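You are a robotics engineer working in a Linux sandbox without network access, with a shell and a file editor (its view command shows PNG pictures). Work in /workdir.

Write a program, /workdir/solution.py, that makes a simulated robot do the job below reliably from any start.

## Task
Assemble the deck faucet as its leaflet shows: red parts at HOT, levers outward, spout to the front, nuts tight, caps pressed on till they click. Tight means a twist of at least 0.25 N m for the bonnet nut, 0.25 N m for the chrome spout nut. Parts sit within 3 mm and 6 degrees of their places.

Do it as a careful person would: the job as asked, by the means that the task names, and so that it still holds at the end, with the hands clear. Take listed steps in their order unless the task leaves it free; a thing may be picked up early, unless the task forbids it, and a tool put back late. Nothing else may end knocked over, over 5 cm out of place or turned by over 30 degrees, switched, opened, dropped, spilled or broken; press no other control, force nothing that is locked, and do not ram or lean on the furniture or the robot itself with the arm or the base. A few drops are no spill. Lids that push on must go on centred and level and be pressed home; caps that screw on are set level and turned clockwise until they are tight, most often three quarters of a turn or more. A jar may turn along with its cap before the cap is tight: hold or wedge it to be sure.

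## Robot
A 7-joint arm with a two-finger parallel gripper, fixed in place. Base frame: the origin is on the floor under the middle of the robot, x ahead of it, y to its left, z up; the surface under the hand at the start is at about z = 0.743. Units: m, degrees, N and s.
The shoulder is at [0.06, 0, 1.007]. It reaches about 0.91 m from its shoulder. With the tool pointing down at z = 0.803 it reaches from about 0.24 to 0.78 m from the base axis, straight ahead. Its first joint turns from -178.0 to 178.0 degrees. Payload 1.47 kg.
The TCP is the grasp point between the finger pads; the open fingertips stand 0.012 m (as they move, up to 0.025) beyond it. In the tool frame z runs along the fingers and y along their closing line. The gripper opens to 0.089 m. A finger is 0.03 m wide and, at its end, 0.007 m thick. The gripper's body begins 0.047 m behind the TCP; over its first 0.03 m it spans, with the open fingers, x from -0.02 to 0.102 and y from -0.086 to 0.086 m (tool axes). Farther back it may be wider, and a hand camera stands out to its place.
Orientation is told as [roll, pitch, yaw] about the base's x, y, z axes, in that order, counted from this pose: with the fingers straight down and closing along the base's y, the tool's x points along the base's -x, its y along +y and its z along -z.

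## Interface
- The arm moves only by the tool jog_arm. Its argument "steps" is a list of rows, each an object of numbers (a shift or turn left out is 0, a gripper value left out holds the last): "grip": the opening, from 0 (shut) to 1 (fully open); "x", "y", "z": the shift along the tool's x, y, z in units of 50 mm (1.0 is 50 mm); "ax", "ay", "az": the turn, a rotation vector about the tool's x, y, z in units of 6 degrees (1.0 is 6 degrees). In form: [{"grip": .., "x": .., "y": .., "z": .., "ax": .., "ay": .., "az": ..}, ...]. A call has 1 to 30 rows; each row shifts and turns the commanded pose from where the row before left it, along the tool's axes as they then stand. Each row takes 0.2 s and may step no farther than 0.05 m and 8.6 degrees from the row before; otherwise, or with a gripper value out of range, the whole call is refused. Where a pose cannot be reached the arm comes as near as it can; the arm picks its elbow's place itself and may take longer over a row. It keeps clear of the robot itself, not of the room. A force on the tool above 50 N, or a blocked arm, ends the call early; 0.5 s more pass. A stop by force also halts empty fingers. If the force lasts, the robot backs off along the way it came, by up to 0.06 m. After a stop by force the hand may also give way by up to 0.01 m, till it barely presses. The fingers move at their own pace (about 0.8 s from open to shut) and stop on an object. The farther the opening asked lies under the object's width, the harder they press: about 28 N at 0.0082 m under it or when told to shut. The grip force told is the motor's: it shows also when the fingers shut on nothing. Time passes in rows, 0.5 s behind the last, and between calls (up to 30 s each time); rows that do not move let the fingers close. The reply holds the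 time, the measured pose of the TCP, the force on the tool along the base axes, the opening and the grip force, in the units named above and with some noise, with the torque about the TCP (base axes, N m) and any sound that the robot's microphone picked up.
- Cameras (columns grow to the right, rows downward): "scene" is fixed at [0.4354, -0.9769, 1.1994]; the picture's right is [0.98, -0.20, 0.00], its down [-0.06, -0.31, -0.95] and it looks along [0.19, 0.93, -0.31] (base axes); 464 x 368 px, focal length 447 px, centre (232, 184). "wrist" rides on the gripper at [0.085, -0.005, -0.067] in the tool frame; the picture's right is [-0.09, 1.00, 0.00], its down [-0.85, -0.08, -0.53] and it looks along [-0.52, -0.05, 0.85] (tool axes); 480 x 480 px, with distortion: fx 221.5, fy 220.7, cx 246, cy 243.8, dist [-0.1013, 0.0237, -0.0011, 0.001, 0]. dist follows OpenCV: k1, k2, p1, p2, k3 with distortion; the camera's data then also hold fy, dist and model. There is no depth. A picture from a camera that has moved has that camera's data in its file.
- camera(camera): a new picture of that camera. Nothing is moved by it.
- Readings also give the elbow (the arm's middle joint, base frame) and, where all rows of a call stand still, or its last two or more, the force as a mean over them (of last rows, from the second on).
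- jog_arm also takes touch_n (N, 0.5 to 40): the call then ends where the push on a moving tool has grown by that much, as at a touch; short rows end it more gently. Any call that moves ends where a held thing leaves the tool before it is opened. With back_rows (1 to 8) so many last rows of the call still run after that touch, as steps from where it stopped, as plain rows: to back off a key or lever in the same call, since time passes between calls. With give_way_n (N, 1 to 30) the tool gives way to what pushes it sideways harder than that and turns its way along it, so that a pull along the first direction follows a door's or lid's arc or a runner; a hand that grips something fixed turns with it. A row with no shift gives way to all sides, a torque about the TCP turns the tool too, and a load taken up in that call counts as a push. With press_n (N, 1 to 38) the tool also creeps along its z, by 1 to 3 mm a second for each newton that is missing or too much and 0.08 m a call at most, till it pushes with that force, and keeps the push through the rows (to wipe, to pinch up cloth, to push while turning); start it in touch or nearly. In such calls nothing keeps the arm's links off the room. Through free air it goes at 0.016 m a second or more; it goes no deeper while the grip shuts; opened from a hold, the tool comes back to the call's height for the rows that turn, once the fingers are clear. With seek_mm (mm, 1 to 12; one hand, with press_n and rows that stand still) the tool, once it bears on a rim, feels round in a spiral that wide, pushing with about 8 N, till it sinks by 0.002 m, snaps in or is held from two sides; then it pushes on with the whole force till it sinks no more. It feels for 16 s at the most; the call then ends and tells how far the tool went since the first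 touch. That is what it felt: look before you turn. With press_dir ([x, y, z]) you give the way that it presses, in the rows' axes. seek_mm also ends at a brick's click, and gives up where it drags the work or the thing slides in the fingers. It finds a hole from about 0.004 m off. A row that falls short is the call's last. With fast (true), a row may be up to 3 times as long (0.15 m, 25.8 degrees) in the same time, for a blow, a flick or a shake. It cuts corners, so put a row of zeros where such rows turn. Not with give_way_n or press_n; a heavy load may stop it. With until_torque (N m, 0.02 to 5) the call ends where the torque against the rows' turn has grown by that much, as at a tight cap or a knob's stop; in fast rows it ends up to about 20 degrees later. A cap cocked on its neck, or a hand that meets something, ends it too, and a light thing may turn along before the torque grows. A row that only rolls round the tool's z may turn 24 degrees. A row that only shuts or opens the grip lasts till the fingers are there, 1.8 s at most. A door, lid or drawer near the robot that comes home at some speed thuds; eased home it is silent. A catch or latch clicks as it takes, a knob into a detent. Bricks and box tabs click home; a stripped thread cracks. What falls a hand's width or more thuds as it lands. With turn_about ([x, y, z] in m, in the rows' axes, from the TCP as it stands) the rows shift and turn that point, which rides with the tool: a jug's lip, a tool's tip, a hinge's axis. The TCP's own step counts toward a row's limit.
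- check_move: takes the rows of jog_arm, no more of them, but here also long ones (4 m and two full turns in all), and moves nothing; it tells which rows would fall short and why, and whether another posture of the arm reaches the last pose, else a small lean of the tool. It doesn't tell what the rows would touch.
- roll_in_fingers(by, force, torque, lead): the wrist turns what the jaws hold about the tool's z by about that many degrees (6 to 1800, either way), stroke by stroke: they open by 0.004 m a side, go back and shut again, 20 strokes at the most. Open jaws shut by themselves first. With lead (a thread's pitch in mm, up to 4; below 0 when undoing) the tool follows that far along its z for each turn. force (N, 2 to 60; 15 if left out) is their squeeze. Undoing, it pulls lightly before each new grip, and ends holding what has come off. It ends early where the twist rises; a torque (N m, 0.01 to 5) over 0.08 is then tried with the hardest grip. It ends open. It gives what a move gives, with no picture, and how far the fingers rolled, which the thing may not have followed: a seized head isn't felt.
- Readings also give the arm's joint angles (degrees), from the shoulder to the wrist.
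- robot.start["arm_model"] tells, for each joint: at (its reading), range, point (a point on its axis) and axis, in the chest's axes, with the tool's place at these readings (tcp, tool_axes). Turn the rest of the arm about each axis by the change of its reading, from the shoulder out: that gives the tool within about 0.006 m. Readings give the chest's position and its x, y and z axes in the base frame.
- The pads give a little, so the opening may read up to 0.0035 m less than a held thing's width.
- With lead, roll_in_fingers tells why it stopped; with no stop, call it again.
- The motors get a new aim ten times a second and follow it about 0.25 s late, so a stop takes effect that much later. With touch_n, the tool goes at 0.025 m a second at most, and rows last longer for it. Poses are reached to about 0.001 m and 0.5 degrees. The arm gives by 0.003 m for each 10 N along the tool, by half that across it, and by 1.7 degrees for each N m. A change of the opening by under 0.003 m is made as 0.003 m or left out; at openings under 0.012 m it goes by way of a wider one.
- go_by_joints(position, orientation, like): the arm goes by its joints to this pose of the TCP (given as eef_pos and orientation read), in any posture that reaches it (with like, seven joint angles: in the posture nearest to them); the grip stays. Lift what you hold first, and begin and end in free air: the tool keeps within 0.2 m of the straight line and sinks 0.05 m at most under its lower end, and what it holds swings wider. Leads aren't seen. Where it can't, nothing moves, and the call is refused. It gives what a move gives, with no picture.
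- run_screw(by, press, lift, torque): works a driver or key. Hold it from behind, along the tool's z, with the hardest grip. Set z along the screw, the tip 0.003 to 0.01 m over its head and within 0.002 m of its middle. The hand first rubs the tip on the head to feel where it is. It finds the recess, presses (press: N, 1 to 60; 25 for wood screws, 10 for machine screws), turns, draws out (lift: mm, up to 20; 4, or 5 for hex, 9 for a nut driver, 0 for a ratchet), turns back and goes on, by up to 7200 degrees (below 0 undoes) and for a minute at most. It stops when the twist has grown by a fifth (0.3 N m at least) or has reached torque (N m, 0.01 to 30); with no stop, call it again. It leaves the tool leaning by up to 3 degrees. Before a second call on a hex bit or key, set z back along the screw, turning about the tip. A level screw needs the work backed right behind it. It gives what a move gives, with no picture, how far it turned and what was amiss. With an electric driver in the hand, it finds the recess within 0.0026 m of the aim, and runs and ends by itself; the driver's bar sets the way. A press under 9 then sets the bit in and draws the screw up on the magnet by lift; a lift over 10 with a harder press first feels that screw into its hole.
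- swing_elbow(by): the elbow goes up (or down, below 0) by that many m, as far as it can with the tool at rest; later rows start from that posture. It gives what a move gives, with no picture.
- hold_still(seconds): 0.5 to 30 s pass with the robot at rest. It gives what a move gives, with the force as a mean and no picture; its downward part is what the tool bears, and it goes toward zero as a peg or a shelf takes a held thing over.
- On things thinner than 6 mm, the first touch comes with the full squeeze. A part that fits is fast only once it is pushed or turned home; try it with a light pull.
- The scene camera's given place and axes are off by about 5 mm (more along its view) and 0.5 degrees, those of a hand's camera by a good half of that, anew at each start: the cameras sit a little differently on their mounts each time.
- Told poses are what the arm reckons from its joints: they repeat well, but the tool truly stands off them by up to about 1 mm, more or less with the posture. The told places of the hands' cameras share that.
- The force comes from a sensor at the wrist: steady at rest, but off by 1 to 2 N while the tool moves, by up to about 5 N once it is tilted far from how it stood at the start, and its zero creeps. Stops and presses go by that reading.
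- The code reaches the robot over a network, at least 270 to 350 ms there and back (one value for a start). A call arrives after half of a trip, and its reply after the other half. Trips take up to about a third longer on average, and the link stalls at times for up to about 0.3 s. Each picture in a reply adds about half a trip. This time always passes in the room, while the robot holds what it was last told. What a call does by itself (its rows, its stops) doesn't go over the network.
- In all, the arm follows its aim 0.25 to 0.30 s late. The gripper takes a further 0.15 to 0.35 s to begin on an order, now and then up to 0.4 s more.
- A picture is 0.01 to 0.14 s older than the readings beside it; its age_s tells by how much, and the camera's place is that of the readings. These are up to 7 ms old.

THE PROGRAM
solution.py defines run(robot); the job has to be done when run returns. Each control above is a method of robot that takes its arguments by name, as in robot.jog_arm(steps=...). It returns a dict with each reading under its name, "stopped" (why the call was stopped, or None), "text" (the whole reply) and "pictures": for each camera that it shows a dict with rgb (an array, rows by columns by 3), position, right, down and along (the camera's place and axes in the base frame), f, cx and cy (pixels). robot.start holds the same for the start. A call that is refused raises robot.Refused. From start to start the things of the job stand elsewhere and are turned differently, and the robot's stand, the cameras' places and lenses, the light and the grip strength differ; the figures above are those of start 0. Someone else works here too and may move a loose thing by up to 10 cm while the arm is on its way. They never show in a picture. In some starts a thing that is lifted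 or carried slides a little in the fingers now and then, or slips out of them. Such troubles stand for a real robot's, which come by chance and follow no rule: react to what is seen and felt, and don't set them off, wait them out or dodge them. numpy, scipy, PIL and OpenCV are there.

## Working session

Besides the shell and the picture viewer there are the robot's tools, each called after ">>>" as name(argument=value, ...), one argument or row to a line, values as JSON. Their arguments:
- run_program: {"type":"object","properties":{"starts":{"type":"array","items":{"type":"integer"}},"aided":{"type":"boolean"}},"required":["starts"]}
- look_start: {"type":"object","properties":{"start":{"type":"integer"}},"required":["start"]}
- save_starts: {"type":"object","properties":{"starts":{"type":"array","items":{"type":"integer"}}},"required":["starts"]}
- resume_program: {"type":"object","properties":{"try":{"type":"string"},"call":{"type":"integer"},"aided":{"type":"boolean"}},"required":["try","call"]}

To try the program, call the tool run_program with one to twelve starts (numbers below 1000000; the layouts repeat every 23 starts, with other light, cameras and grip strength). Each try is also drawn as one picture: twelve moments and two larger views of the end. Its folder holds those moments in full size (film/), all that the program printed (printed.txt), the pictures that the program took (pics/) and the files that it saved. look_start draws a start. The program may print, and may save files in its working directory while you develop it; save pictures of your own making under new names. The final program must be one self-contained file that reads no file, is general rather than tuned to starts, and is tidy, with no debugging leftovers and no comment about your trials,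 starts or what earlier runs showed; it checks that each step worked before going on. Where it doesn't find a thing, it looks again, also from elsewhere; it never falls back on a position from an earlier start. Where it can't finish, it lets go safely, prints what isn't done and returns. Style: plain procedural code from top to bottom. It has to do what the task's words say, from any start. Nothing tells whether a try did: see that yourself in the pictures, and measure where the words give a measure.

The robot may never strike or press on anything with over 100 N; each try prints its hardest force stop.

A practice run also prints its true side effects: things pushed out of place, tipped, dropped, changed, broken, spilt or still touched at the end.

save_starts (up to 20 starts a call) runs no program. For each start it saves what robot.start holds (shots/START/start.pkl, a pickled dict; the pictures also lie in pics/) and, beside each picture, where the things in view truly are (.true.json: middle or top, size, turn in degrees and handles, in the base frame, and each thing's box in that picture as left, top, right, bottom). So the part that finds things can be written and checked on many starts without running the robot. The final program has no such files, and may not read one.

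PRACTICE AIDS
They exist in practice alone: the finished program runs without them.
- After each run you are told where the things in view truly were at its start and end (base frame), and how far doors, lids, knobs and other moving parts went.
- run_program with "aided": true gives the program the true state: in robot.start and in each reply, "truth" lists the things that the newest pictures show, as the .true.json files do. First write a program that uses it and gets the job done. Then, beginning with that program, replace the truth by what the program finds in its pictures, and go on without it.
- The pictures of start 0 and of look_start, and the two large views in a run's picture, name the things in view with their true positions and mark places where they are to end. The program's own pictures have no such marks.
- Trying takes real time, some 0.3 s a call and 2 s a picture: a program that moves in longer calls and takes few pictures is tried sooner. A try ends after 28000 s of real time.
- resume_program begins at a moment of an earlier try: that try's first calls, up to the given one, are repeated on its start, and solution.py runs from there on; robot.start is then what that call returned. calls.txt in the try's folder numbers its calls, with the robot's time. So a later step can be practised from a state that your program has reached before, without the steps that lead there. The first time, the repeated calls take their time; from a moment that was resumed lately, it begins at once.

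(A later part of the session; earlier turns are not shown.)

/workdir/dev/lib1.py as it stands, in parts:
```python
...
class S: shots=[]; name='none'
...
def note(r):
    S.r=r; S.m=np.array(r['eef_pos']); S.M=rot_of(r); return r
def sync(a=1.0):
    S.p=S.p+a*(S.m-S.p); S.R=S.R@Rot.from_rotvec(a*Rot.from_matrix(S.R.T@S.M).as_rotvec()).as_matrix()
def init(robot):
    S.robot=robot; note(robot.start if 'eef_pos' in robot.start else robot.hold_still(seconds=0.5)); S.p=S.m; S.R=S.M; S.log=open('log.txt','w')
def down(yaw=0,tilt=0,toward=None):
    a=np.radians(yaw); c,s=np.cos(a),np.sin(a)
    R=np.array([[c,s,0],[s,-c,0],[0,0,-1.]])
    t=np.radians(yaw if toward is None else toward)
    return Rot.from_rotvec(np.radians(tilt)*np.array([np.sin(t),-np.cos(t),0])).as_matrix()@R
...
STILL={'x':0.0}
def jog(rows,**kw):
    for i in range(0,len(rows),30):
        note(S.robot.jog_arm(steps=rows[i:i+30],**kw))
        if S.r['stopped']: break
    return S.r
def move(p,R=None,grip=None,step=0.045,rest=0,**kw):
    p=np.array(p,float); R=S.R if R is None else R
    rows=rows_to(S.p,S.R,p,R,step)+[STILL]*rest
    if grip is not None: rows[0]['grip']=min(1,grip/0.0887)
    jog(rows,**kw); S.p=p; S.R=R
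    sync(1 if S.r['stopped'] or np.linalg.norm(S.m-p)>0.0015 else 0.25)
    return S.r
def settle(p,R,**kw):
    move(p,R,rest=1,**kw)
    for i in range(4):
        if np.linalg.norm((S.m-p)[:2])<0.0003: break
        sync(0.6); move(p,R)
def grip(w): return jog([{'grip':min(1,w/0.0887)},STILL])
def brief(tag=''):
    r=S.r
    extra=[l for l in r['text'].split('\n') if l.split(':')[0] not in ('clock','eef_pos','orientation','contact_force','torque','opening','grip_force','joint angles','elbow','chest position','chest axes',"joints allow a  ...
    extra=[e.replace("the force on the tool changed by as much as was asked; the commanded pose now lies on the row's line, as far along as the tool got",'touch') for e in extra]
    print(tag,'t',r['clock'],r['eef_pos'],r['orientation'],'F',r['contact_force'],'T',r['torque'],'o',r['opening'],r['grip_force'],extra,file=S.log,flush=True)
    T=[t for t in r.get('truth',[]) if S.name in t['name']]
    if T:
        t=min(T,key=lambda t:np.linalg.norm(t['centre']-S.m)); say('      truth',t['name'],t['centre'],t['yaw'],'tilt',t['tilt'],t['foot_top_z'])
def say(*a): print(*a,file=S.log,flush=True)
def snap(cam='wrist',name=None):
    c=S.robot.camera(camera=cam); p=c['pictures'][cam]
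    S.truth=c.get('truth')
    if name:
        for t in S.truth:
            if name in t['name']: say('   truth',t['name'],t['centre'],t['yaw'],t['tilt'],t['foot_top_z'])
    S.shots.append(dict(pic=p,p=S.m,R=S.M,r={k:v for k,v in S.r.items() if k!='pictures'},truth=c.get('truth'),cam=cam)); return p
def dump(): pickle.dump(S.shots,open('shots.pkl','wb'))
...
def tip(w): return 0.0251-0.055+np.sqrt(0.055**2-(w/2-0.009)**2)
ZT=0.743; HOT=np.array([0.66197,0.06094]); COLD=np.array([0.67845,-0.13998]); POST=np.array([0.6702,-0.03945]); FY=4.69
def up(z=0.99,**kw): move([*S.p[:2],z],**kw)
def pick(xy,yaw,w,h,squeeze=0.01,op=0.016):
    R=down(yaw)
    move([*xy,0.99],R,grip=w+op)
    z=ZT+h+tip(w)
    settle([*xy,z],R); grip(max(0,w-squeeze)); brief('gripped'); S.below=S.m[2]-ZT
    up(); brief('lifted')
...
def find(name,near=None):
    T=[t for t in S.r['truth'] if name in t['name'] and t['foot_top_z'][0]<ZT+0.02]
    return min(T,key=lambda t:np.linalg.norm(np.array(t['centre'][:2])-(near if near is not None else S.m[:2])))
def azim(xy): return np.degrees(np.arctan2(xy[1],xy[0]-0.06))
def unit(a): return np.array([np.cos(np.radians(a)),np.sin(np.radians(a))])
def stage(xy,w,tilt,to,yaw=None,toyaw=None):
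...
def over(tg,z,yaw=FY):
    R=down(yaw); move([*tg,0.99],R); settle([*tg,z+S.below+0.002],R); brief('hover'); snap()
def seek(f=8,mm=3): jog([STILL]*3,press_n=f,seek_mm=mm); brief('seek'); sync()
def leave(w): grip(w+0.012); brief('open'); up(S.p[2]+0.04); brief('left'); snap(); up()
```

>>> resume_program(
  try="010_start0",
  call=133,
  aided=true,
)

```text
start 0: the program ran to its end; ended at 576 s after 100 calls; force stops 0; side effects: none; picture: runs/011_start0/film.png
truly, at the start (base frame, m): rubber valve seat middle [0.52, 0.131, 0.751], turned -129.0 degrees; red valve cartridge middle [0.633, -0.301, 0.769], turned -86.0 degrees; chrome valve cover middle [0.72, 0.17, 0.759], turned -69.0 degrees; faucet lever middle [0.672, 0.382, 0.751], turned 19.0 degrees; white bearing ring middle [0.488, 0.096, 0.747], turned -87.0 degrees; rubber valve seat middle [0.661, 0.277, 0.751], turned -112.0 degrees; blue valve cartridge middle [0.601, 0.222, 0.769], turned -102.0 degrees; chrome valve cover middle [0.877, -0.268, 0.759], turned -99.0 degrees; faucet lever middle [0.805, -0.418, 0.751], turned 30.0 degrees; white bearing ring middle [0.549, -0.323, 0.747], turned -39.0 degrees; swing spout middle [0.55, -0.047, 0.778], turned 5.0 degrees; bonnet nut middle [0.615, 0.168, 0.75], turned -56.0 degrees; red index button middle [0.559, -0.214, 0.749], turned -90.0 degrees; bonnet nut middle [0.693, -0.356, 0.75], turned -75.0 degrees; blue index button middle [0.657, -0.242, 0.749], turned -104.0 degrees; chrome spout nut middle [0.839, -0.217, 0.749], turned -55.0 degrees
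truly, at the end (base frame, m): red valve cartridge middle [0.662, 0.061, 0.849], turned -86.0 degrees; chrome valve cover middle [0.663, 0.061, 0.835], turned -131.0 degrees; faucet lever middle [0.672, 0.382, 0.751], turned 19.0 degrees; white bearing ring middle [0.488, 0.096, 0.747], turned -87.0 degrees; blue valve cartridge middle [0.678, -0.14, 0.849], turned -85.0 degrees; chrome valve cover middle [0.551, -0.469, 0.759], turned -124.0 degrees; faucet lever middle [0.805, -0.418, 0.751], turned 30.0 degrees; white bearing ring middle [0.549, -0.323, 0.747], turned -39.0 degrees; swing spout middle [0.55, -0.047, 0.778], turned 5.0 degrees; red index button middle [0.559, -0.214, 0.749], turned -90.0 degrees; bonnet nut middle [0.678, -0.14, 0.838], turned -94.0 degrees; blue index button middle [0.657, -0.242, 0.749], turned -104.0 degrees; chrome spout nut middle [0.839, -0.217, 0.749], turned -55.0 degrees
```

```bash
cd /workdir; R=$(ls -d runs/* | tail -1); cat $R/log.txt; tail -1 $R/calls.txt
```

```text
g t 325.0 [0.6782, -0.14, 0.8599] [-0.2, -0.1, 94.3] F [-2.6, 0.3, 0.5] T [-0.02, 0.01, 0.0] o 0.0384 28.0 ['mean force: [-1.45, 0.24, 0.66]']
      truth bonnet nut [0.678, -0.14, 0.841] -130.0 tilt 0 [0.834, 0.848]
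roll t 386.1 [0.6787, -0.1402, 0.8583] [-0.3, 0.5, -170.1] F [-0.2, 0.4, 0.4] T [-0.05, -0.04, 0.0] o 0.058 0.0 ['mean force: [-0.27, 0.21, 0.29]', 'fingers rolled: 666.0', 'strokes: 7', 'stopped: the twist at the wrist rose to the torque asked for']
      truth bonnet nut [0.678, -0.14, 0.838] -94.0 tilt 0 [0.831, 0.846]
{'stopped': 'the twist at the wrist rose to the torque asked for', 'clock': 386.1, 'eef_pos': [0.6787, -0.1402, 0.8583], 'orientation': [-0.3, 0.5, -170.1], 'contact_force': [-0.2, 0.4, 0.4], 'mean force': [-0.27, 0.21, 0.29], 'torque': [-0.05, -0.04, 0.0], 'opening': 0.058, 'grip_force': 0.0, 'joint angles': [-14.6, 37.8, 2.2, 81.9, -1.0, 60.1, -22.2], 'elbow': [0.2739, -0.0538, 1.206], 'chest position': [-0.0003, 0.0, 1.007], 'chest axes': [[1.0, 0.0, 0.0], [0.0, 1.0, 0.0], [0.0, 0.0, 1.0]], 'fingers rolled': 666.0, 'strokes': 7, 'pictures': {}}
open t 387.8 [0.6787, -0.1402, 0.8582] [-0.3, 0.5, -170.1] F [-0.3, 0.2, 0.2] T [-0.03, -0.05, 0.0] o 0.0521 0.1 ['mean force: [-0.27, 0.23, 0.25]']
      truth bonnet nut [0.678, -0.14, 0.838] -94.0 tilt 0 [0.831, 0.846]
left t 389.6 [0.6781, -0.14, 0.8978] [-0.3, 0.5, -170.1] F [-0.1, 0.5, 0.2] T [-0.06, -0.02, 0.0] o 0.0521 0.0 []
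      truth bonnet nut [0.678, -0.14, 0.838] -94.0 tilt 0 [0.831, 0.846]
turn t 407.0 [0.6619, 0.0607, 0.8614] [-0.2, 0.0, -175.3] F [0.2, 0.1, 2.8] T [0.01, 0.06, 0.0] o 0.0391 27.7 []
      truth bonnet nut [0.662, 0.061, 0.841] 58.0 tilt 0 [0.834, 0.849]
turn t 422.8 [0.6624, 0.0607, 0.86] [-0.2, 0.4, -175.3] F [3.2, 1.2, 0.4] T [-0.12, -0.1, 0.04] o 0.0391 28.0 []
      truth bonnet nut [0.662, 0.061, 0.841] -92.0 tilt 0 [0.833, 0.848]
turn t 439.3 [0.6621, 0.0609, 0.8598] [0.0, 0.3, -175.3] F [0.8, 0.1, 0.0] T [0.01, 0.04, -0.03] o 0.0391 27.9 []
      truth bonnet nut [0.662, 0.061, 0.84] 117.0 tilt 0 [0.833, 0.848]
turn t 455.3 [0.6618, 0.0608, 0.8588] [-0.2, -0.2, -175.3] F [0.0, 0.6, 0.2] T [0.19, 0.01, 0.0] o 0.0391 27.7 []
      truth bonnet nut [0.662, 0.061, 0.84] -33.0 tilt 0 [0.832, 0.847]
turn t 466.5 [0.662, 0.0608, 0.8575] [-0.3, -0.1, -175.5] F [-0.2, 0.2, 0.2] T [0.25, -0.07, -0.01] o 0.0391 27.7 []
      truth bonnet nut [0.662, 0.061, 0.839] 177.0 tilt 0 [0.832, 0.846]
turn t 482.5 [0.6624, 0.0608, 0.8578] [0.0, 0.3, -175.5] F [3.4, 1.3, 0.4] T [-0.05, -0.01, 0.04] o 0.0391 27.1 []
      truth bonnet nut [0.662, 0.061, 0.838] 26.0 tilt 0 [0.831, 0.846]
turn t 497.4 [0.662, 0.0603, 0.8578] [0.0, 0.2, -71.9] F [-0.4, -0.2, 0.1] T [0.03, -0.31, -0.05] o 0.0391 25.5 ['stopped in row 5: the torque grew by the amount asked; the commanded pose is now the measured one']
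      truth bonnet nut [0.662, 0.061, 0.838] -19.0 tilt 0 [0.831, 0.846]
more t 498.6 [0.662, 0.0604, 0.8578] [0.0, 0.2, -72.1] F [-0.6, 0.6, 0.1] T [0.0, -0.32, -0.07] o 0.0391 25.5 ['stopped in row 3: the torque grew by the amount asked; the commanded pose is now the measured one']
      truth bonnet nut [0.662, 0.061, 0.838] -19.0 tilt 0 [0.831, 0.846]
more t 499.8 [0.662, 0.0604, 0.8577] [0.0, 0.2, -72.7] F [-1.2, 0.8, 1.3] T [-0.08, -0.04, -0.19] o 0.0391 25.6 ['stopped in row 3: the torque grew by the amount asked; the commanded pose is now the measured one']
      truth bonnet nut [0.662, 0.061, 0.838] -19.0 tilt 0 [0.831, 0.846]
more t 501.1 [0.662, 0.0605, 0.8577] [0.0, 0.2, -72.8] F [-0.9, 0.5, 1.5] T [-0.08, 0.19, -0.12] o 0.0395 26.1 ['stopped in row 3: the torque grew by the amount asked; the commanded pose is now the measured one']
      truth bonnet nut [0.662, 0.061, 0.838] -19.0 tilt 0 [0.831, 0.846]
open t 503.0 [0.662, 0.0605, 0.8577] [0.0, 0.2, -72.7] F [-0.1, 0.4, 0.6] T [-0.05, -0.02, 0.0] o 0.0517 0.1 ['mean force: [-0.2, 0.43, 0.44]']
      truth bonnet nut [0.662, 0.061, 0.838] -19.0 tilt 0 [0.831, 0.846]
left t 504.8 [0.6622, 0.0602, 0.8961] [0.0, 0.2, -72.7] F [0.1, 0.8, 0.5] T [-0.11, 0.01, 0.0] o 0.0517 0.0 []
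      truth bonnet nut [0.662, 0.061, 0.838] -19.0 tilt 0 [0.831, 0.846]
COVER
gripped t 522.3 [0.7196, 0.1703, 0.7782] [0.5, -0.4, -110.0] F [-0.2, 0.4, 0.7] T [-0.06, -0.04, 0.0] o 0.0477 22.9 ['mean force: [-0.04, 0.46, 0.51]']
      truth chrome valve cover [0.72, 0.17, 0.759] -69.0 tilt 0 [0.743, 0.775]
lifted t 524.1 [0.7188, 0.1711, 0.9895] [0.0, -0.4, -109.9] F [0.1, 0.6, -0.7] T [-0.07, 0.01, 0.0] o 0.0477 23.2 []
      truth chrome valve cover [0.719, 0.172, 0.97] -69.0 tilt 0 [0.954, 0.986]
hover t 529.6 [0.6621, 0.0607, 0.8869] [-0.4, 0.1, -175.6] F [0.2, 0.7, -0.4] T [-0.11, 0.02, 0.0] o 0.0477 23.3 []
      truth chrome valve cover [0.662, 0.061, 0.868] -135.0 tilt 1 [0.851, 0.884]
down t 539.0 [0.6627, 0.0606, 0.8543] [-0.4, 0.1, -175.6] F [-0.1, 0.3, 0.7] T [-0.05, 0.01, 0.01] o 0.0477 23.0 ['stopped in row 6: touch']
      truth chrome valve cover [0.663, 0.061, 0.835] -134.0 tilt 1 [0.819, 0.851]
press t 541.5 [0.6642, 0.0611, 0.851] [-0.2, 0.6, -175.6] F [-8.6, -0.5, 20.1] T [-0.25, 0.17, -0.09] o 0.0467 26.8 ['mean force: [-6.74, -0.16, 15.32]']
      truth chrome valve cover [0.663, 0.061, 0.835] -131.0 tilt 0 [0.819, 0.85]
open t 543.5 [0.6649, 0.0612, 0.8509] [-0.2, 0.6, -175.7] F [-0.3, 0.9, 0.3] T [-0.14, -0.05, 0.01] o 0.0612 0.1 ['mean force: [-0.71, 0.83, 0.53]']
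      truth chrome valve cover [0.663, 0.061, 0.835] -131.0 tilt 0 [0.819, 0.85]
left t 544.7 [0.6628, 0.061, 0.8772] [-0.2, 0.6, -175.7] F [0.0, 0.7, 0.3] T [-0.1, -0.01, 0.0] o 0.0612 0.0 []
      truth chrome valve cover [0.663, 0.061, 0.835] -131.0 tilt 0 [0.819, 0.85]
at t 560.1 [0.8718, -0.2679, 0.7731] [-0.2, 45.0, 161.6] F [0.6, 1.2, 2.6] T [-0.02, 0.32, -0.15] o 0.0644 0.0 ['the wrist leant on something, up to 18 N', 'stops so far: 1']
      truth chrome valve cover [0.877, -0.268, 0.759] -99.0 tilt 0 [0.743, 0.775]
[-17.0, 78.1, -2.3, 44.9, 5.4, 12.0, -3.1]
gripped t 562.3 [0.8717, -0.268, 0.7739] [0.3, 45.1, 162.1] F [0.7, 0.8, 2.8] T [0.03, 0.36, -0.12] o 0.0481 27.1 ['mean force: [0.59, 0.92, 2.63]', 'the wrist leant on something, up to 18 N', 'stops so far: 1']
      truth chrome valve cover [0.878, -0.269, 0.76] -99.0 tilt 1 [0.744, 0.777]
lifted t 563.7 [0.8718, -0.2631, 0.8427] [0.3, 44.4, 162.4] F [0.1, 1.0, 2.2] T [0.0, 0.29, -0.11] o 0.0481 27.0 ['the wrist leant on something, up to 16 N', 'stops so far: 1']
      truth chrome valve cover [0.878, -0.265, 0.829] -98.0 tilt 0 [0.813, 0.845]
over t 568.0 [0.5471, -0.4658, 0.778] [0.0, 45.0, 136.1] F [0.0, 0.2, 0.5] T [0.08, 0.09, -0.03] o 0.0481 27.8 ['stops so far: 1']
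      truth chrome valve cover [0.552, -0.47, 0.765] -125.0 tilt 0 [0.748, 0.781]
[-45.4, 43.6, 3.1, 113.3, 5.5, -21.9, -6.1]
set t 570.8 [0.5465, -0.4651, 0.7722] [0.0, 44.9, 136.1] F [-0.2, 0.8, 1.7] T [0.05, 0.09, -0.05] o 0.0481 27.0 ['stops so far: 1', 'stopped in row 10: touch']
      truth chrome valve cover [0.551, -0.469, 0.759] -125.0 tilt 0 [0.743, 0.775]
left t 574.0 [0.5461, -0.4649, 0.8503] [0.0, 44.8, 136.1] F [-0.3, 0.5, 1.3] T [0.08, 0.08, -0.03] o 0.0629 0.0 ['stops so far: 1']
      truth chrome valve cover [0.551, -0.469, 0.759] -124.0 tilt 0 [0.743, 0.775]
233 576.3 s jog_arm
```

```bash
cd /workdir && cat dev/lib1.py > solution.py; cat >> solution.py <<'EOF'
def lower(tg,z,seekf=8):
    move([*tg,z+S.below-0.003],step=0.002,touch_n=3); brief('down')
    if S.m[2]-S.below>z+0.003: seek(seekf)
def run(robot):
    init(robot)
    S.name='lever'; snap()
    hub=np.array([0.805,-0.418])-0.0262*unit(30)
    stage(hub,0.0266,45,np.array([0.42,-0.40]),-12,-35)
    S.name='spout nut'; stage(np.array([0.839,-0.217]),0.036,28,np.array([0.42,-0.25]))
    S.name='cover'
    pick([0.551,-0.469],-20,0.049,0.012,0.05); over(COLD,0.850); lower(COLD,0.819); leave(0.049)
    S.name='lever'; say('LEVER',len(S.shots))
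    for near,tg,out in (([0.67,0.38],HOT,90),([0.42,-0.4],COLD,-90)):
        snap('scene')
        t=find('lever',near); hub=np.array(t['centre'][:2])-0.0262*unit(t['yaw'])
        move([*(np.array([0.06,0])+0.6*unit(azim(hub))),0.99],down(t['yaw']),grip=0.045); move([*hub,0.83]); 
        settle([*hub,ZT+0.003+tip(0.0266)],down(t['yaw'])); grip(0); brief('gripped'); S.below=S.m[2]-ZT; up(0.83); move([*(np.array([0.06,0])+0.6*unit(azim(hub))),0.99])
        over(tg,0.877,FY+out); lower(tg,0.853); jog([STILL]*8,press_n=15); brief('press'); sync(); leave(0.027)
    S.name='button'; say('BUTTON',len(S.shots))
    for xy,tg,yaw in (([0.559,-0.214],HOT,0),([0.657,-0.242],COLD,-85)):
        pick(xy,yaw,0.022,0.003,0.05); over(tg,0.877); move([*tg,0.86+S.below],step=0.002,touch_n=3); brief('down')
        for f in (10,20,30): jog([STILL]*8,press_n=f); brief('press')
        sync(); up(S.m[2]+0.002,rest=2); brief('pull'); leave(0.022)
    S.name='ring'; say('RING',len(S.shots))
    pick([0.549,-0.323],-20,0.036,0.002,0.05); over(POST,0.899); lower(POST,0.836); leave(0.036)
    S.name='swing'
    pick([0.54505,0.01786],-85,0.036,0.020,0.05); S.below-=0.012; over(POST,0.899,FY-175+0*-5) 
    say(S.r['joint angles'])
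    settle(S.p,down(FY-180));say(S.r['joint angles'])
    lower(POST,0.833); jog([STILL]*8,press_n=15); brief('press'); sync(); leave(0.036)
    move(S.p,down(-60))
    S.name='ring'
    pick([0.488,0.096],40,0.036,0.002,0.05); over(POST,0.899); lower(POST,0.867); leave(0.036)
    S.name='spout nut'; snap('scene')
    pick(find('spout nut')['centre'][:2],-20,0.036,0.002,0.05); over(POST,0.899,FY+60); move([*POST,0.87+S.below],step=0.002,touch_n=3); brief('down')
    for i in range(2):
        note(robot.roll_in_fingers(by=1800,force=15,torque=0.4,lead=1.4)); brief('roll'); sync()
        if S.r['stopped']: break
    leave(0.036)
    S.name='dome'
    pick([0.696,0.298],25,0.027,0.003,0.05); over(POST,0.899); move([*POST,0.88+S.below],step=0.002,touch_n=3); brief('down')
    for f in (10,20,30): jog([STILL]*8,press_n=f); brief('press')
    sync(); up(S.m[2]+0.002,rest=2); brief('pull'); leave(0.027)
    dump()
EOF
```

```text
(no output)
```

>>> resume_program(
  try="011_start0",
  call=233,
  aided=true,
)

```text
start 0: the program ran to its end; ended at 1133 s after 248 calls; force stops 0; side effects: none; picture: runs/012_start0/film.png
truly, at the start (base frame, m): rubber valve seat middle [0.52, 0.131, 0.751], turned -129.0 degrees; red valve cartridge middle [0.633, -0.301, 0.769], turned -86.0 degrees; chrome valve cover middle [0.72, 0.17, 0.759], turned -69.0 degrees; faucet lever middle [0.672, 0.382, 0.751], turned 19.0 degrees; white bearing ring middle [0.488, 0.096, 0.747], turned -87.0 degrees; rubber valve seat middle [0.661, 0.277, 0.751], turned -112.0 degrees; blue valve cartridge middle [0.601, 0.222, 0.769], turned -102.0 degrees; chrome valve cover middle [0.877, -0.268, 0.759], turned -99.0 degrees; faucet lever middle [0.805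, -0.418, 0.751], turned 30.0 degrees; white bearing ring middle [0.549, -0.323, 0.747], turned -39.0 degrees; swing spout middle [0.55, -0.047, 0.778], turned 5.0 degrees; bonnet nut middle [0.615, 0.168, 0.75], turned -56.0 degrees; red index button middle [0.559, -0.214, 0.749], turned -90.0 degrees; bonnet nut middle [0.693, -0.356, 0.75], turned -75.0 degrees; blue index button middle [0.657, -0.242, 0.749], turned -104.0 degrees; chrome spout nut middle [0.839, -0.217, 0.749], turned -55.0 degrees
truly, at the end (base frame, m): chrome valve cover middle [0.663, 0.061, 0.835], turned -131.0 degrees; faucet lever middle [0.66, 0.087, 0.859], turned 94.0 degrees; white bearing ring middle [0.671, -0.04, 0.838], turned -118.0 degrees; blue valve cartridge middle [0.678, -0.14, 0.849], turned -85.0 degrees; chrome valve cover middle [0.679, -0.141, 0.835], turned -98.0 degrees; faucet lever middle [0.891, -0.457, 0.751], turned 15.0 degrees; white bearing ring middle [0.671, -0.04, 0.831], turned -13.0 degrees; swing spout middle [0.623, -0.071, 0.8], turned -4.0 degrees; red index button middle [0.662, 0.061, 0.876], turned -85.0 degrees; blue index button middle [0.678, -0.14, 0.875], turned -14.0 degrees; chrome spout nut middle [0.67, -0.04, 0.884], turned 133.0 degrees; black dome cap middle [0.696, 0.298, 0.751], turned -88.0 degrees; faucet leaflet middle [0.889, 0.054, 0.88], turned -82.0 degrees
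```

```bash
cd /workdir; R=$(ls -d runs/* | tail -1); cat $R/log.txt | awk '/^(lifted|open|at|over)/{getline;next}1' | sed -e "s/'stops so far: 1'//" -e "s/'mean force[^']*'//" -e 's/the commanded pose is now the measured one//'; tail -1 $R/calls.txt
```

```text
[-35.3, 72.0, 7.7, 52.9, 35.0, 16.3, -54.3]
gripped t 586.3 [0.7752, -0.4296, 0.7728] [0.0, 44.7, 168.3] F [0.8, 0.8, 2.6] T [-0.01, 0.36, -0.11] o 0.0 17.0 [, ]
      truth faucet lever [0.891, -0.457, 0.751] 15.0 tilt 0 [0.743, 0.759]
[-107.0, 54.1, 64.5, 140.7, 31.7, -40.8, -72.6]
set t 594.7 [0.4141, -0.3961, 0.7714] [-0.3, 44.9, 144.7] F [0.4, 0.6, 1.8] T [0.07, 0.21, -0.09] o 0.0 17.3 []
      truth faucet lever [0.891, -0.457, 0.751] 15.0 tilt 0 [0.743, 0.759]
left t 597.8 [0.4131, -0.3961, 0.851] [-0.3, 44.9, 144.7] F [0.5, 0.7, 1.8] T [0.06, 0.21, -0.1] o 0.0405 0.1 []
      truth faucet lever [0.891, -0.457, 0.751] 15.0 tilt 0 [0.743, 0.759]
[-24.0, 71.0, 17.8, 49.4, -24.7, 34.5, 10.6]
gripped t 615.8 [0.8412, -0.2163, 0.7737] [0.0, 27.6, 164.5] F [0.7, 0.6, 1.8] T [-0.04, 0.21, -0.06] o 0.0352 28.0 [, ]
      truth chrome spout nut [0.839, -0.216, 0.75] -56.0 tilt 0 [0.744, 0.756]
[-5.8, 15.7, -38.3, 153.2, -41.8, -18.7, 37.7]
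set t 626.3 [0.4213, -0.2517, 0.7726] [0.0, 28.1, 145.1] F [0.4, 0.6, 1.4] T [-0.02, 0.13, -0.05] o 0.0352 28.1 [, 'stopped in row 10: touch']
      truth chrome spout nut [0.42, -0.25, 0.749] -75.0 tilt 0 [0.743, 0.755]
left t 629.6 [0.4219, -0.251, 0.8497] [-0.1, 28.0, 145.1] F [0.2, 0.8, 1.5] T [-0.03, 0.12, -0.07] o 0.05 0.1 []
      truth chrome spout nut [0.42, -0.249, 0.749] -75.0 tilt 0 [0.743, 0.755]
gripped t 643.0 [0.5513, -0.4686, 0.7772] [0.0, 0.0, 160.0] F [0.2, 0.7, 0.6] T [-0.07, 0.02, 0.0] o 0.0471 27.6 [, ]
      truth chrome valve cover [0.552, -0.469, 0.759] -125.0 tilt 0 [0.743, 0.775]
hover t 653.4 [0.6784, -0.1397, 0.8867] [-0.4, 0.1, -175.1] F [0.1, 0.9, -0.2] T [-0.13, 0.02, 0.01] o 0.0471 27.9 []
      truth chrome valve cover [0.678, -0.139, 0.868] -100.0 tilt 0 [0.852, 0.884]
down t 658.6 [0.6789, -0.1401, 0.8532] [-0.3, 0.1, -175.0] F [-0.5, 0.8, 1.1] T [-0.12, -0.06, 0.01] o 0.0471 27.4 [, 'stopped in row 19: touch']
      truth chrome valve cover [0.679, -0.14, 0.835] -100.0 tilt 0 [0.819, 0.851]
left t 661.5 [0.6784, -0.14, 0.8939] [-0.3, 0.2, -175.0] F [-0.2, 0.4, 0.3] T [-0.06, -0.01, 0.01] o 0.0612 0.0 []
      truth chrome valve cover [0.679, -0.14, 0.835] -100.0 tilt 0 [0.819, 0.85]
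LEVER 3
gripped t 677.9 [0.6469, 0.3731, 0.7709] [0.0, -0.1, -160.9] F [-0.1, 0.5, 0.4] T [-0.06, -0.04, 0.01] o 0.0264 28.2 [, ]
      truth faucet lever [0.672, 0.382, 0.751] 19.0 tilt 0 [0.743, 0.759]
hover t 689.9 [0.6625, 0.0615, 0.9064] [0.1, -0.4, -85.3] F [-0.2, 0.8, -0.6] T [-0.13, -0.03, 0.01] o 0.0264 27.9 []
      truth faucet lever [0.661, 0.088, 0.886] 94.0 tilt 0 [0.878, 0.895]
down t 693.0 [0.6619, 0.0604, 0.8929] [0.0, -0.4, -85.4] F [0.0, 0.1, -0.7] T [-0.13, 0.01, 0.0] o 0.0264 27.6 [, 'stopped in row 10: touch']
      truth faucet lever [0.66, 0.087, 0.872] 94.0 tilt 1 [0.864, 0.881]
seek t 699.9 [0.6613, 0.0605, 0.8804] [1.0, -0.1, -85.8] F [0.0, 0.0, 0.5] T [-0.08, 0.02, 0.01] o 0.0264 28.6 [, 'the tool went since the first touch: [-0.0009, -0.0001, 0.0]', , 'stopped in row 3: it sank and bears again, or is held from two sides; ']
      truth faucet lever [0.66, 0.087, 0.86] 94.0 tilt 1 [0.852, 0.869]
press t 702.3 [0.662, 0.0605, 0.8804] [0.9, -0.1, -85.8] F [-7.5, -1.6, 14.4] T [-0.06, 0.26, 0.03] o 0.0264 27.7 [, ]
      truth faucet lever [0.66, 0.087, 0.86] 94.0 tilt 1 [0.852, 0.869]
left t 705.5 [0.6612, 0.0595, 0.9107] [0.9, -0.1, -85.8] F [0.2, 0.4, 0.0] T [-0.06, 0.04, 0.0] o 0.0388 0.2 []
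      truth faucet lever [0.66, 0.087, 0.859] 94.0 tilt 3 [0.849, 0.869]
gripped t 719.4 [0.6685, -0.3498, 0.9335] [0.2, 0.1, -165.1] F [-0.2, 1.0, 0.7] T [-0.14, -0.03, 0.01] o 0.0 20.0 [, ]
      truth faucet lever [0.891, -0.457, 0.751] 15.0 tilt 0 [0.743, 0.759]
hover t 731.1 [0.6786, -0.1402, 1.0695] [0.1, -0.1, 94.8] F [-0.1, 1.0, -0.1] T [-0.14, -0.01, 0.01] o 0.0 20.2 []
      truth faucet lever [0.66, 0.087, 0.859] 94.0 tilt 3 [0.849, 0.869]
down t 735.4 [0.6781, -0.14, 1.0405] [0.0, -0.1, 94.8] F [0.0, 0.7, 0.6] T [-0.1, 0.02, 0.01] o 0.0 20.1 []
      truth faucet lever [0.66, 0.087, 0.859] 94.0 tilt 3 [0.849, 0.869]
press t 737.9 [0.6784, -0.1401, 0.9927] [0.0, -0.1, 94.8] F [-0.4, 1.0, 0.4] T [-0.14, -0.05, 0.0] o 0.0 20.5 [, ]
      truth faucet lever [0.66, 0.087, 0.859] 94.0 tilt 3 [0.849, 0.869]
left t 741.6 [0.6784, -0.1399, 1.0306] [0.1, -0.1, 94.3] F [-0.3, 0.9, 0.2] T [-0.13, -0.04, 0.01] o 0.0388 0.0 []
      truth faucet lever [0.66, 0.087, 0.859] 94.0 tilt 3 [0.849, 0.869]
BUTTON 9
gripped t 751.9 [0.5593, -0.2132, 0.7713] [0.1, 0.1, 179.7] F [0.1, 0.6, 0.2] T [-0.08, 0.02, 0.0] o 0.0217 28.1 [, ]
      truth red index button [0.559, -0.213, 0.749] -90.0 tilt 0 [0.743, 0.755]
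hover t 761.8 [0.6616, 0.0613, 0.9074] [-0.2, -0.1, -175.3] F [0.2, 0.4, 0.2] T [-0.06, 0.03, 0.01] o 0.0217 27.7 []
      truth red index button [0.661, 0.061, 0.885] -85.0 tilt 0 [0.879, 0.891]
down t 764.5 [0.6624, 0.0611, 0.8984] [-0.1, -0.1, -175.3] F [0.1, 0.7, 0.9] T [-0.13, -0.03, 0.0] o 0.0217 27.8 [, 'stopped in row 7: touch']
      truth red index button [0.662, 0.061, 0.876] -85.0 tilt 0 [0.87, 0.882]
press t 767.0 [0.6627, 0.0611, 0.8982] [-0.1, 0.2, -175.4] F [-2.9, -0.3, 9.8] T [-0.11, 0.06, 0.0] o 0.0217 28.0 [, ]
      truth red index button [0.662, 0.061, 0.876] -85.0 tilt 0 [0.869, 0.882]
press t 769.4 [0.6627, 0.0611, 0.8981] [-0.1, 0.4, -175.4] F [-8.6, -0.8, 19.7] T [-0.16, 0.17, 0.0] o 0.0217 27.7 [, ]
      truth red index button [0.662, 0.061, 0.876] -85.0 tilt 0 [0.869, 0.882]
press t 771.9 [0.6642, 0.061, 0.8934] [0.0, 0.7, -175.4] F [-10.8, -2.1, 30.4] T [-0.11, 0.27, 0.01] o 0.0217 27.9 [, ]
      truth red index button [0.662, 0.061, 0.876] -85.0 tilt 0 [0.869, 0.882]
pull t 773.3 [0.6642, 0.0611, 0.8935] [0.3, 0.8, -175.4] F [-9.1, -1.4, 27.5] T [-0.08, 0.23, 0.01] o 0.0217 27.8 [, ]
      truth red index button [0.662, 0.061, 0.876] -85.0 tilt 0 [0.869, 0.882]
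left t 776.9 [0.6626, 0.061, 0.9137] [0.0, -0.1, -175.4] F [-0.1, 0.4, 0.1] T [-0.06, -0.01, 0.01] o 0.034 0.1 []
      truth red index button [0.662, 0.061, 0.876] -85.0 tilt 0 [0.87, 0.882]
gripped t 788.1 [0.6568, -0.2419, 0.7715] [-0.1, 0.1, 95.1] F [-0.5, 0.3, 0.4] T [-0.04, -0.07, 0.01] o 0.0213 28.3 [, ]
      truth blue index button [0.657, -0.242, 0.749] -104.0 tilt 0 [0.743, 0.755]
hover t 796.3 [0.6786, -0.1402, 0.9072] [0.1, 0.0, -175.7] F [-0.4, 1.1, 0.3] T [-0.15, -0.06, 0.0] o 0.0213 27.7 []
      truth blue index button [0.679, -0.14, 0.885] -14.0 tilt 0 [0.878, 0.891]
down t 798.7 [0.6789, -0.14, 0.9024] [0.1, 0.0, -175.7] F [0.2, 0.6, 0.4] T [-0.08, 0.04, 0.0] o 0.0213 27.6 [, 'stopped in row 5: touch']
      truth blue index button [0.679, -0.14, 0.88] -14.0 tilt 0 [0.874, 0.886]
press t 801.1 [0.679, -0.14, 0.9029] [0.2, 0.1, -175.7] F [-4.9, 1.6, 9.8] T [-0.04, 0.21, 0.0] o 0.0213 28.2 [, ]
      truth blue index button [0.679, -0.14, 0.88] -14.0 tilt 0 [0.874, 0.887]
press t 803.6 [0.6787, -0.1401, 0.8968] [0.3, 0.5, -175.7] F [-9.1, 2.6, 20.2] T [-0.04, 0.16, 0.01] o 0.0213 27.9 [, ]
      truth blue index button [0.679, -0.14, 0.875] -15.0 tilt 5 [0.867, 0.883]
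press t 806.0 [0.6821, -0.1397, 0.8853] [0.4, 1.1, -175.6] F [-6.0, 3.0, 24.1] T [-0.04, 0.13, -0.02] o 0.0213 27.6 [, 'heard: snap', ]
      truth blue index button [0.678, -0.14, 0.875] -15.0 tilt 0 [0.868, 0.881]
pull t 807.5 [0.6821, -0.1396, 0.8853] [0.4, 1.1, -175.1] F [-3.0, 2.4, 20.9] T [-0.08, 0.08, -0.04] o 0.0213 28.3 [, ]
      truth blue index button [0.678, -0.14, 0.875] -14.0 tilt 0 [0.868, 0.881]
left t 810.6 [0.6789, -0.1406, 0.9082] [0.1, 0.1, -175.1] F [-0.2, 0.9, -0.3] T [-0.12, -0.02, 0.0] o 0.034 0.0 []
      truth blue index button [0.678, -0.14, 0.875] -14.0 tilt 0 [0.868, 0.881]
RING 13
gripped t 823.0 [0.549, -0.3225, 0.7692] [0.0, 0.0, 160.1] F [-0.5, 0.7, 0.1] T [-0.1, -0.07, 0.01] o 0.0348 27.3 [, ]
      truth white bearing ring [0.549, -0.322, 0.747] -39.0 tilt 0 [0.743, 0.751]
hover t 832.8 [0.67, -0.0398, 0.9275] [-0.1, 0.0, -175.5] F [-0.1, 0.8, 0.2] T [-0.1, -0.01, 0.0] o 0.0348 27.7 []
      truth white bearing ring [0.67, -0.04, 0.905] -14.0 tilt 0 [0.901, 0.909]
down t 842.0 [0.6702, -0.0397, 0.8604] [-0.1, 0.0, -175.5] F [-0.1, 0.5, 0.9] T [-0.06, -0.01, 0.01] o 0.0348 27.2 []
      truth white bearing ring [0.67, -0.04, 0.838] -14.0 tilt 0 [0.834, 0.842]
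left t 844.9 [0.6708, -0.0401, 0.9014] [-0.1, 0.1, -175.5] F [-0.2, 0.7, 0.2] T [-0.1, -0.03, 0.0] o 0.0481 0.0 []
      truth white bearing ring [0.67, -0.039, 0.831] -13.0 tilt 0 [0.827, 0.835]
gripped t 858.1 [0.5453, 0.0178, 0.7873] [0.4, -0.1, 94.8] F [-0.6, 1.1, 0.1] T [-0.11, -0.09, 0.02] o 0.0355 28.0 [, ]
      truth swing spout [0.55, -0.047, 0.778] 5.0 tilt 0 [0.755, 0.801]
hover t 868.8 [0.6705, -0.0395, 0.9347] [0.1, -0.3, 9.8] F [0.8, -0.1, 7.0] T [-0.18, -0.23, -0.01] o 0.0352 27.6 []
      truth swing spout [0.631, -0.036, 0.865] -84.0 tilt 66 [0.777, 0.952]
[-0.1, 29.2, -4.8, 82.9, 2.6, 67.8, 165.0]
[0.4, 29.2, -5.6, 82.9, 3.3, 67.9, 169.7]
down t 876.3 [0.6699, -0.039, 0.9347] [0.5, -0.1, 4.7] F [-1.4, 2.0, 1.8] T [-0.13, -0.07, 0.01] o 0.0352 28.1 [, 'stopped in row 3: touch']
      truth swing spout [0.631, -0.031, 0.865] -89.0 tilt 66 [0.777, 0.952]
seek t 887.7 [0.6709, -0.0491, 0.9336] [-0.1, -0.4, 4.5] F [2.0, 0.1, 4.5] T [-0.1, -0.15, 0.0] o 0.0344 27.9 [, 'the tool went since the first touch: [0.0007, -0.0086, -0.0012]', ]
      truth swing spout [0.628, -0.037, 0.869] -92.0 tilt 62 [0.782, 0.955]
press t 890.2 [0.6708, -0.0491, 0.9336] [0.0, -0.6, 4.6] F [-2.3, 0.4, 14.0] T [-0.04, -0.02, 0.02] o 0.0344 27.4 [, ]
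      truth swing spout [0.628, -0.037, 0.868] -92.0 tilt 62 [0.782, 0.955]
left t 894.1 [0.6691, -0.0476, 0.9631] [0.1, -0.2, 4.6] F [-0.3, 1.3, 0.4] T [-0.18, -0.05, 0.0] o 0.0485 0.0 []
      truth swing spout [0.623, -0.071, 0.8] -4.0 tilt 108 [0.725, 0.874]
gripped t 910.5 [0.4882, 0.0961, 0.7689] [0.2, 0.3, -140.2] F [0.0, 1.0, 0.6] T [-0.14, -0.01, 0.0] o 0.0355 28.2 [, ]
      truth white bearing ring [0.488, 0.096, 0.747] -87.0 tilt 0 [0.743, 0.751]
hover t 920.4 [0.6698, -0.04, 0.9273] [0.0, 0.0, -175.3] F [-0.6, 0.8, 0.1] T [-0.11, -0.09, 0.01] o 0.0352 27.3 []
      truth white bearing ring [0.669, -0.04, 0.905] -122.0 tilt 0 [0.901, 0.909]
down t 925.5 [0.67, -0.0396, 0.889] [0.0, 0.0, -175.3] F [-0.3, 1.2, 0.2] T [-0.14, -0.07, 0.01] o 0.0352 27.9 []
      truth white bearing ring [0.67, -0.04, 0.867] -122.0 tilt 0 [0.863, 0.871]
left t 928.6 [0.6694, -0.0389, 0.9283] [-0.1, 0.0, -175.3] F [-0.3, 1.0, -0.2] T [-0.13, -0.05, 0.01] o 0.0485 0.1 []
      truth white bearing ring [0.671, -0.04, 0.838] -118.0 tilt 0 [0.835, 0.842]
gripped t 942.1 [0.4193, -0.2491, 0.7694] [0.0, 0.2, 160.0] F [-0.1, 0.8, 0.5] T [-0.11, 0.0, 0.01] o 0.0355 27.7 [, ]
      truth chrome spout nut [0.42, -0.249, 0.749] -75.0 tilt 0 [0.743, 0.755]
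hover t 949.5 [0.6702, -0.0397, 0.9281] [0.0, 0.1, -115.5] F [-0.1, 1.1, -0.4] T [-0.15, -0.02, 0.0] o 0.0355 27.5 []
      truth chrome spout nut [0.671, -0.039, 0.907] 9.0 tilt 0 [0.901, 0.913]
down t 952.6 [0.6698, -0.04, 0.9136] [0.0, 0.2, -115.5] F [-0.5, 0.7, 0.5] T [-0.1, -0.05, 0.0] o 0.0355 28.2 [, 'stopped in row 9: touch']
      truth chrome spout nut [0.67, -0.04, 0.893] 9.0 tilt 0 [0.887, 0.899]
roll t 1020.1 [0.6703, -0.0399, 0.9086] [0.4, 0.4, 4.4] F [-0.5, 0.9, 0.0] T [-0.12, -0.08, 0.01] o 0.0536 0.0 [, , 'fingers rolled: 1140.0', 'strokes: 7']
      truth chrome spout nut [0.67, -0.04, 0.888] -50.0 tilt 0 [0.882, 0.894]
roll t 1084.0 [0.6705, -0.0394, 0.9052] [0.3, -0.2, 4.7] F [-0.9, 1.0, -0.3] T [-0.14, -0.15, 0.0] o 0.0536 0.1 [, , 'fingers rolled: 900.0', 'strokes: 6']
      truth chrome spout nut [0.67, -0.04, 0.884] 133.0 tilt 0 [0.878, 0.89]
left t 1086.9 [0.6712, -0.0396, 0.9458] [0.2, -0.3, 4.7] F [-0.9, 0.8, -0.3] T [-0.1, -0.14, 0.01] o 0.0485 0.0 []
      truth chrome spout nut [0.67, -0.04, 0.884] 133.0 tilt 0 [0.878, 0.89]
gripped t 1099.2 [0.6758, 0.0223, 0.9892] [0.2, -0.1, -25.8] F [-0.6, 0.8, -0.2] T [-0.11, -0.1, 0.0] o 0.0 17.7 [, ]
      truth black dome cap [0.696, 0.298, 0.751] -88.0 tilt 0 [0.743, 0.759]
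hover t 1107.6 [0.6758, 0.0223, 0.9892] [0.2, -0.1, -25.7] F [-0.4, 1.0, -0.3] T [-0.13, -0.08, 0.01] o 0.0 17.8 ['out of reach, approached as far as the arm can: row 1 (row 1: joint 7 at its end (1 is at the shoulder); short by 0.009 m and 8.0 degrees)', ]
      truth black dome cap [0.696, 0.298, 0.751] -88.0 tilt 0 [0.743, 0.759]
down t 1119.4 [0.6719, -0.0019, 1.0532] [-0.4, -0.2, -24.2] F [-0.6, 1.0, -0.4] T [-0.14, -0.1, 0.01] o 0.0 18.1 ['out of reach, approached as far as the arm can: row 7 (row 7: joint 7 at its end (1 is at the shoulder); short by 0.003 m and 0.0 degrees)', ]
      truth black dome cap [0.696, 0.298, 0.751] -88.0 tilt 0 [0.743, 0.759]
press t 1121.9 [0.6718, -0.0014, 1.0179] [-0.4, -0.1, -24.1] F [-0.5, 0.9, 0.0] T [-0.12, -0.09, 0.01] o 0.0 17.6 [, ]
      truth black dome cap [0.696, 0.298, 0.751] -88.0 tilt 0 [0.743, 0.759]
press t 1124.4 [0.6714, -0.0023, 0.9701] [-0.3, -0.2, -24.2] F [-0.6, 0.8, -0.2] T [-0.1, -0.1, 0.01] o 0.0 17.7 [, ]
      truth black dome cap [0.696, 0.298, 0.751] -88.0 tilt 0 [0.743, 0.759]
press t 1126.8 [0.6708, -0.002, 0.9216] [-0.3, -0.2, -24.1] F [-0.4, 1.1, 0.1] T [-0.14, -0.07, 0.01] o 0.0 17.7 [, ]
      truth black dome cap [0.696, 0.298, 0.751] -88.0 tilt 0 [0.743, 0.759]
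pull t 1128.3 [0.6719, -0.0026, 0.9241] [-0.3, -0.2, -24.2] F [-0.5, 0.5, -0.5] T [-0.06, -0.09, 0.0] o 0.0 18.6 [, ]
      truth black dome cap [0.696, 0.298, 0.751] -88.0 tilt 0 [0.743, 0.759]
left t 1131.2 [0.6718, -0.0026, 0.9633] [-0.4, 0.1, -24.3] F [-0.1, 0.8, -0.5] T [-0.1, -0.04, 0.01] o 0.0388 0.2 []
      truth black dome cap [0.696, 0.298, 0.751] -88.0 tilt 0 [0.743, 0.759]
481 1132.7 s jog_arm
```

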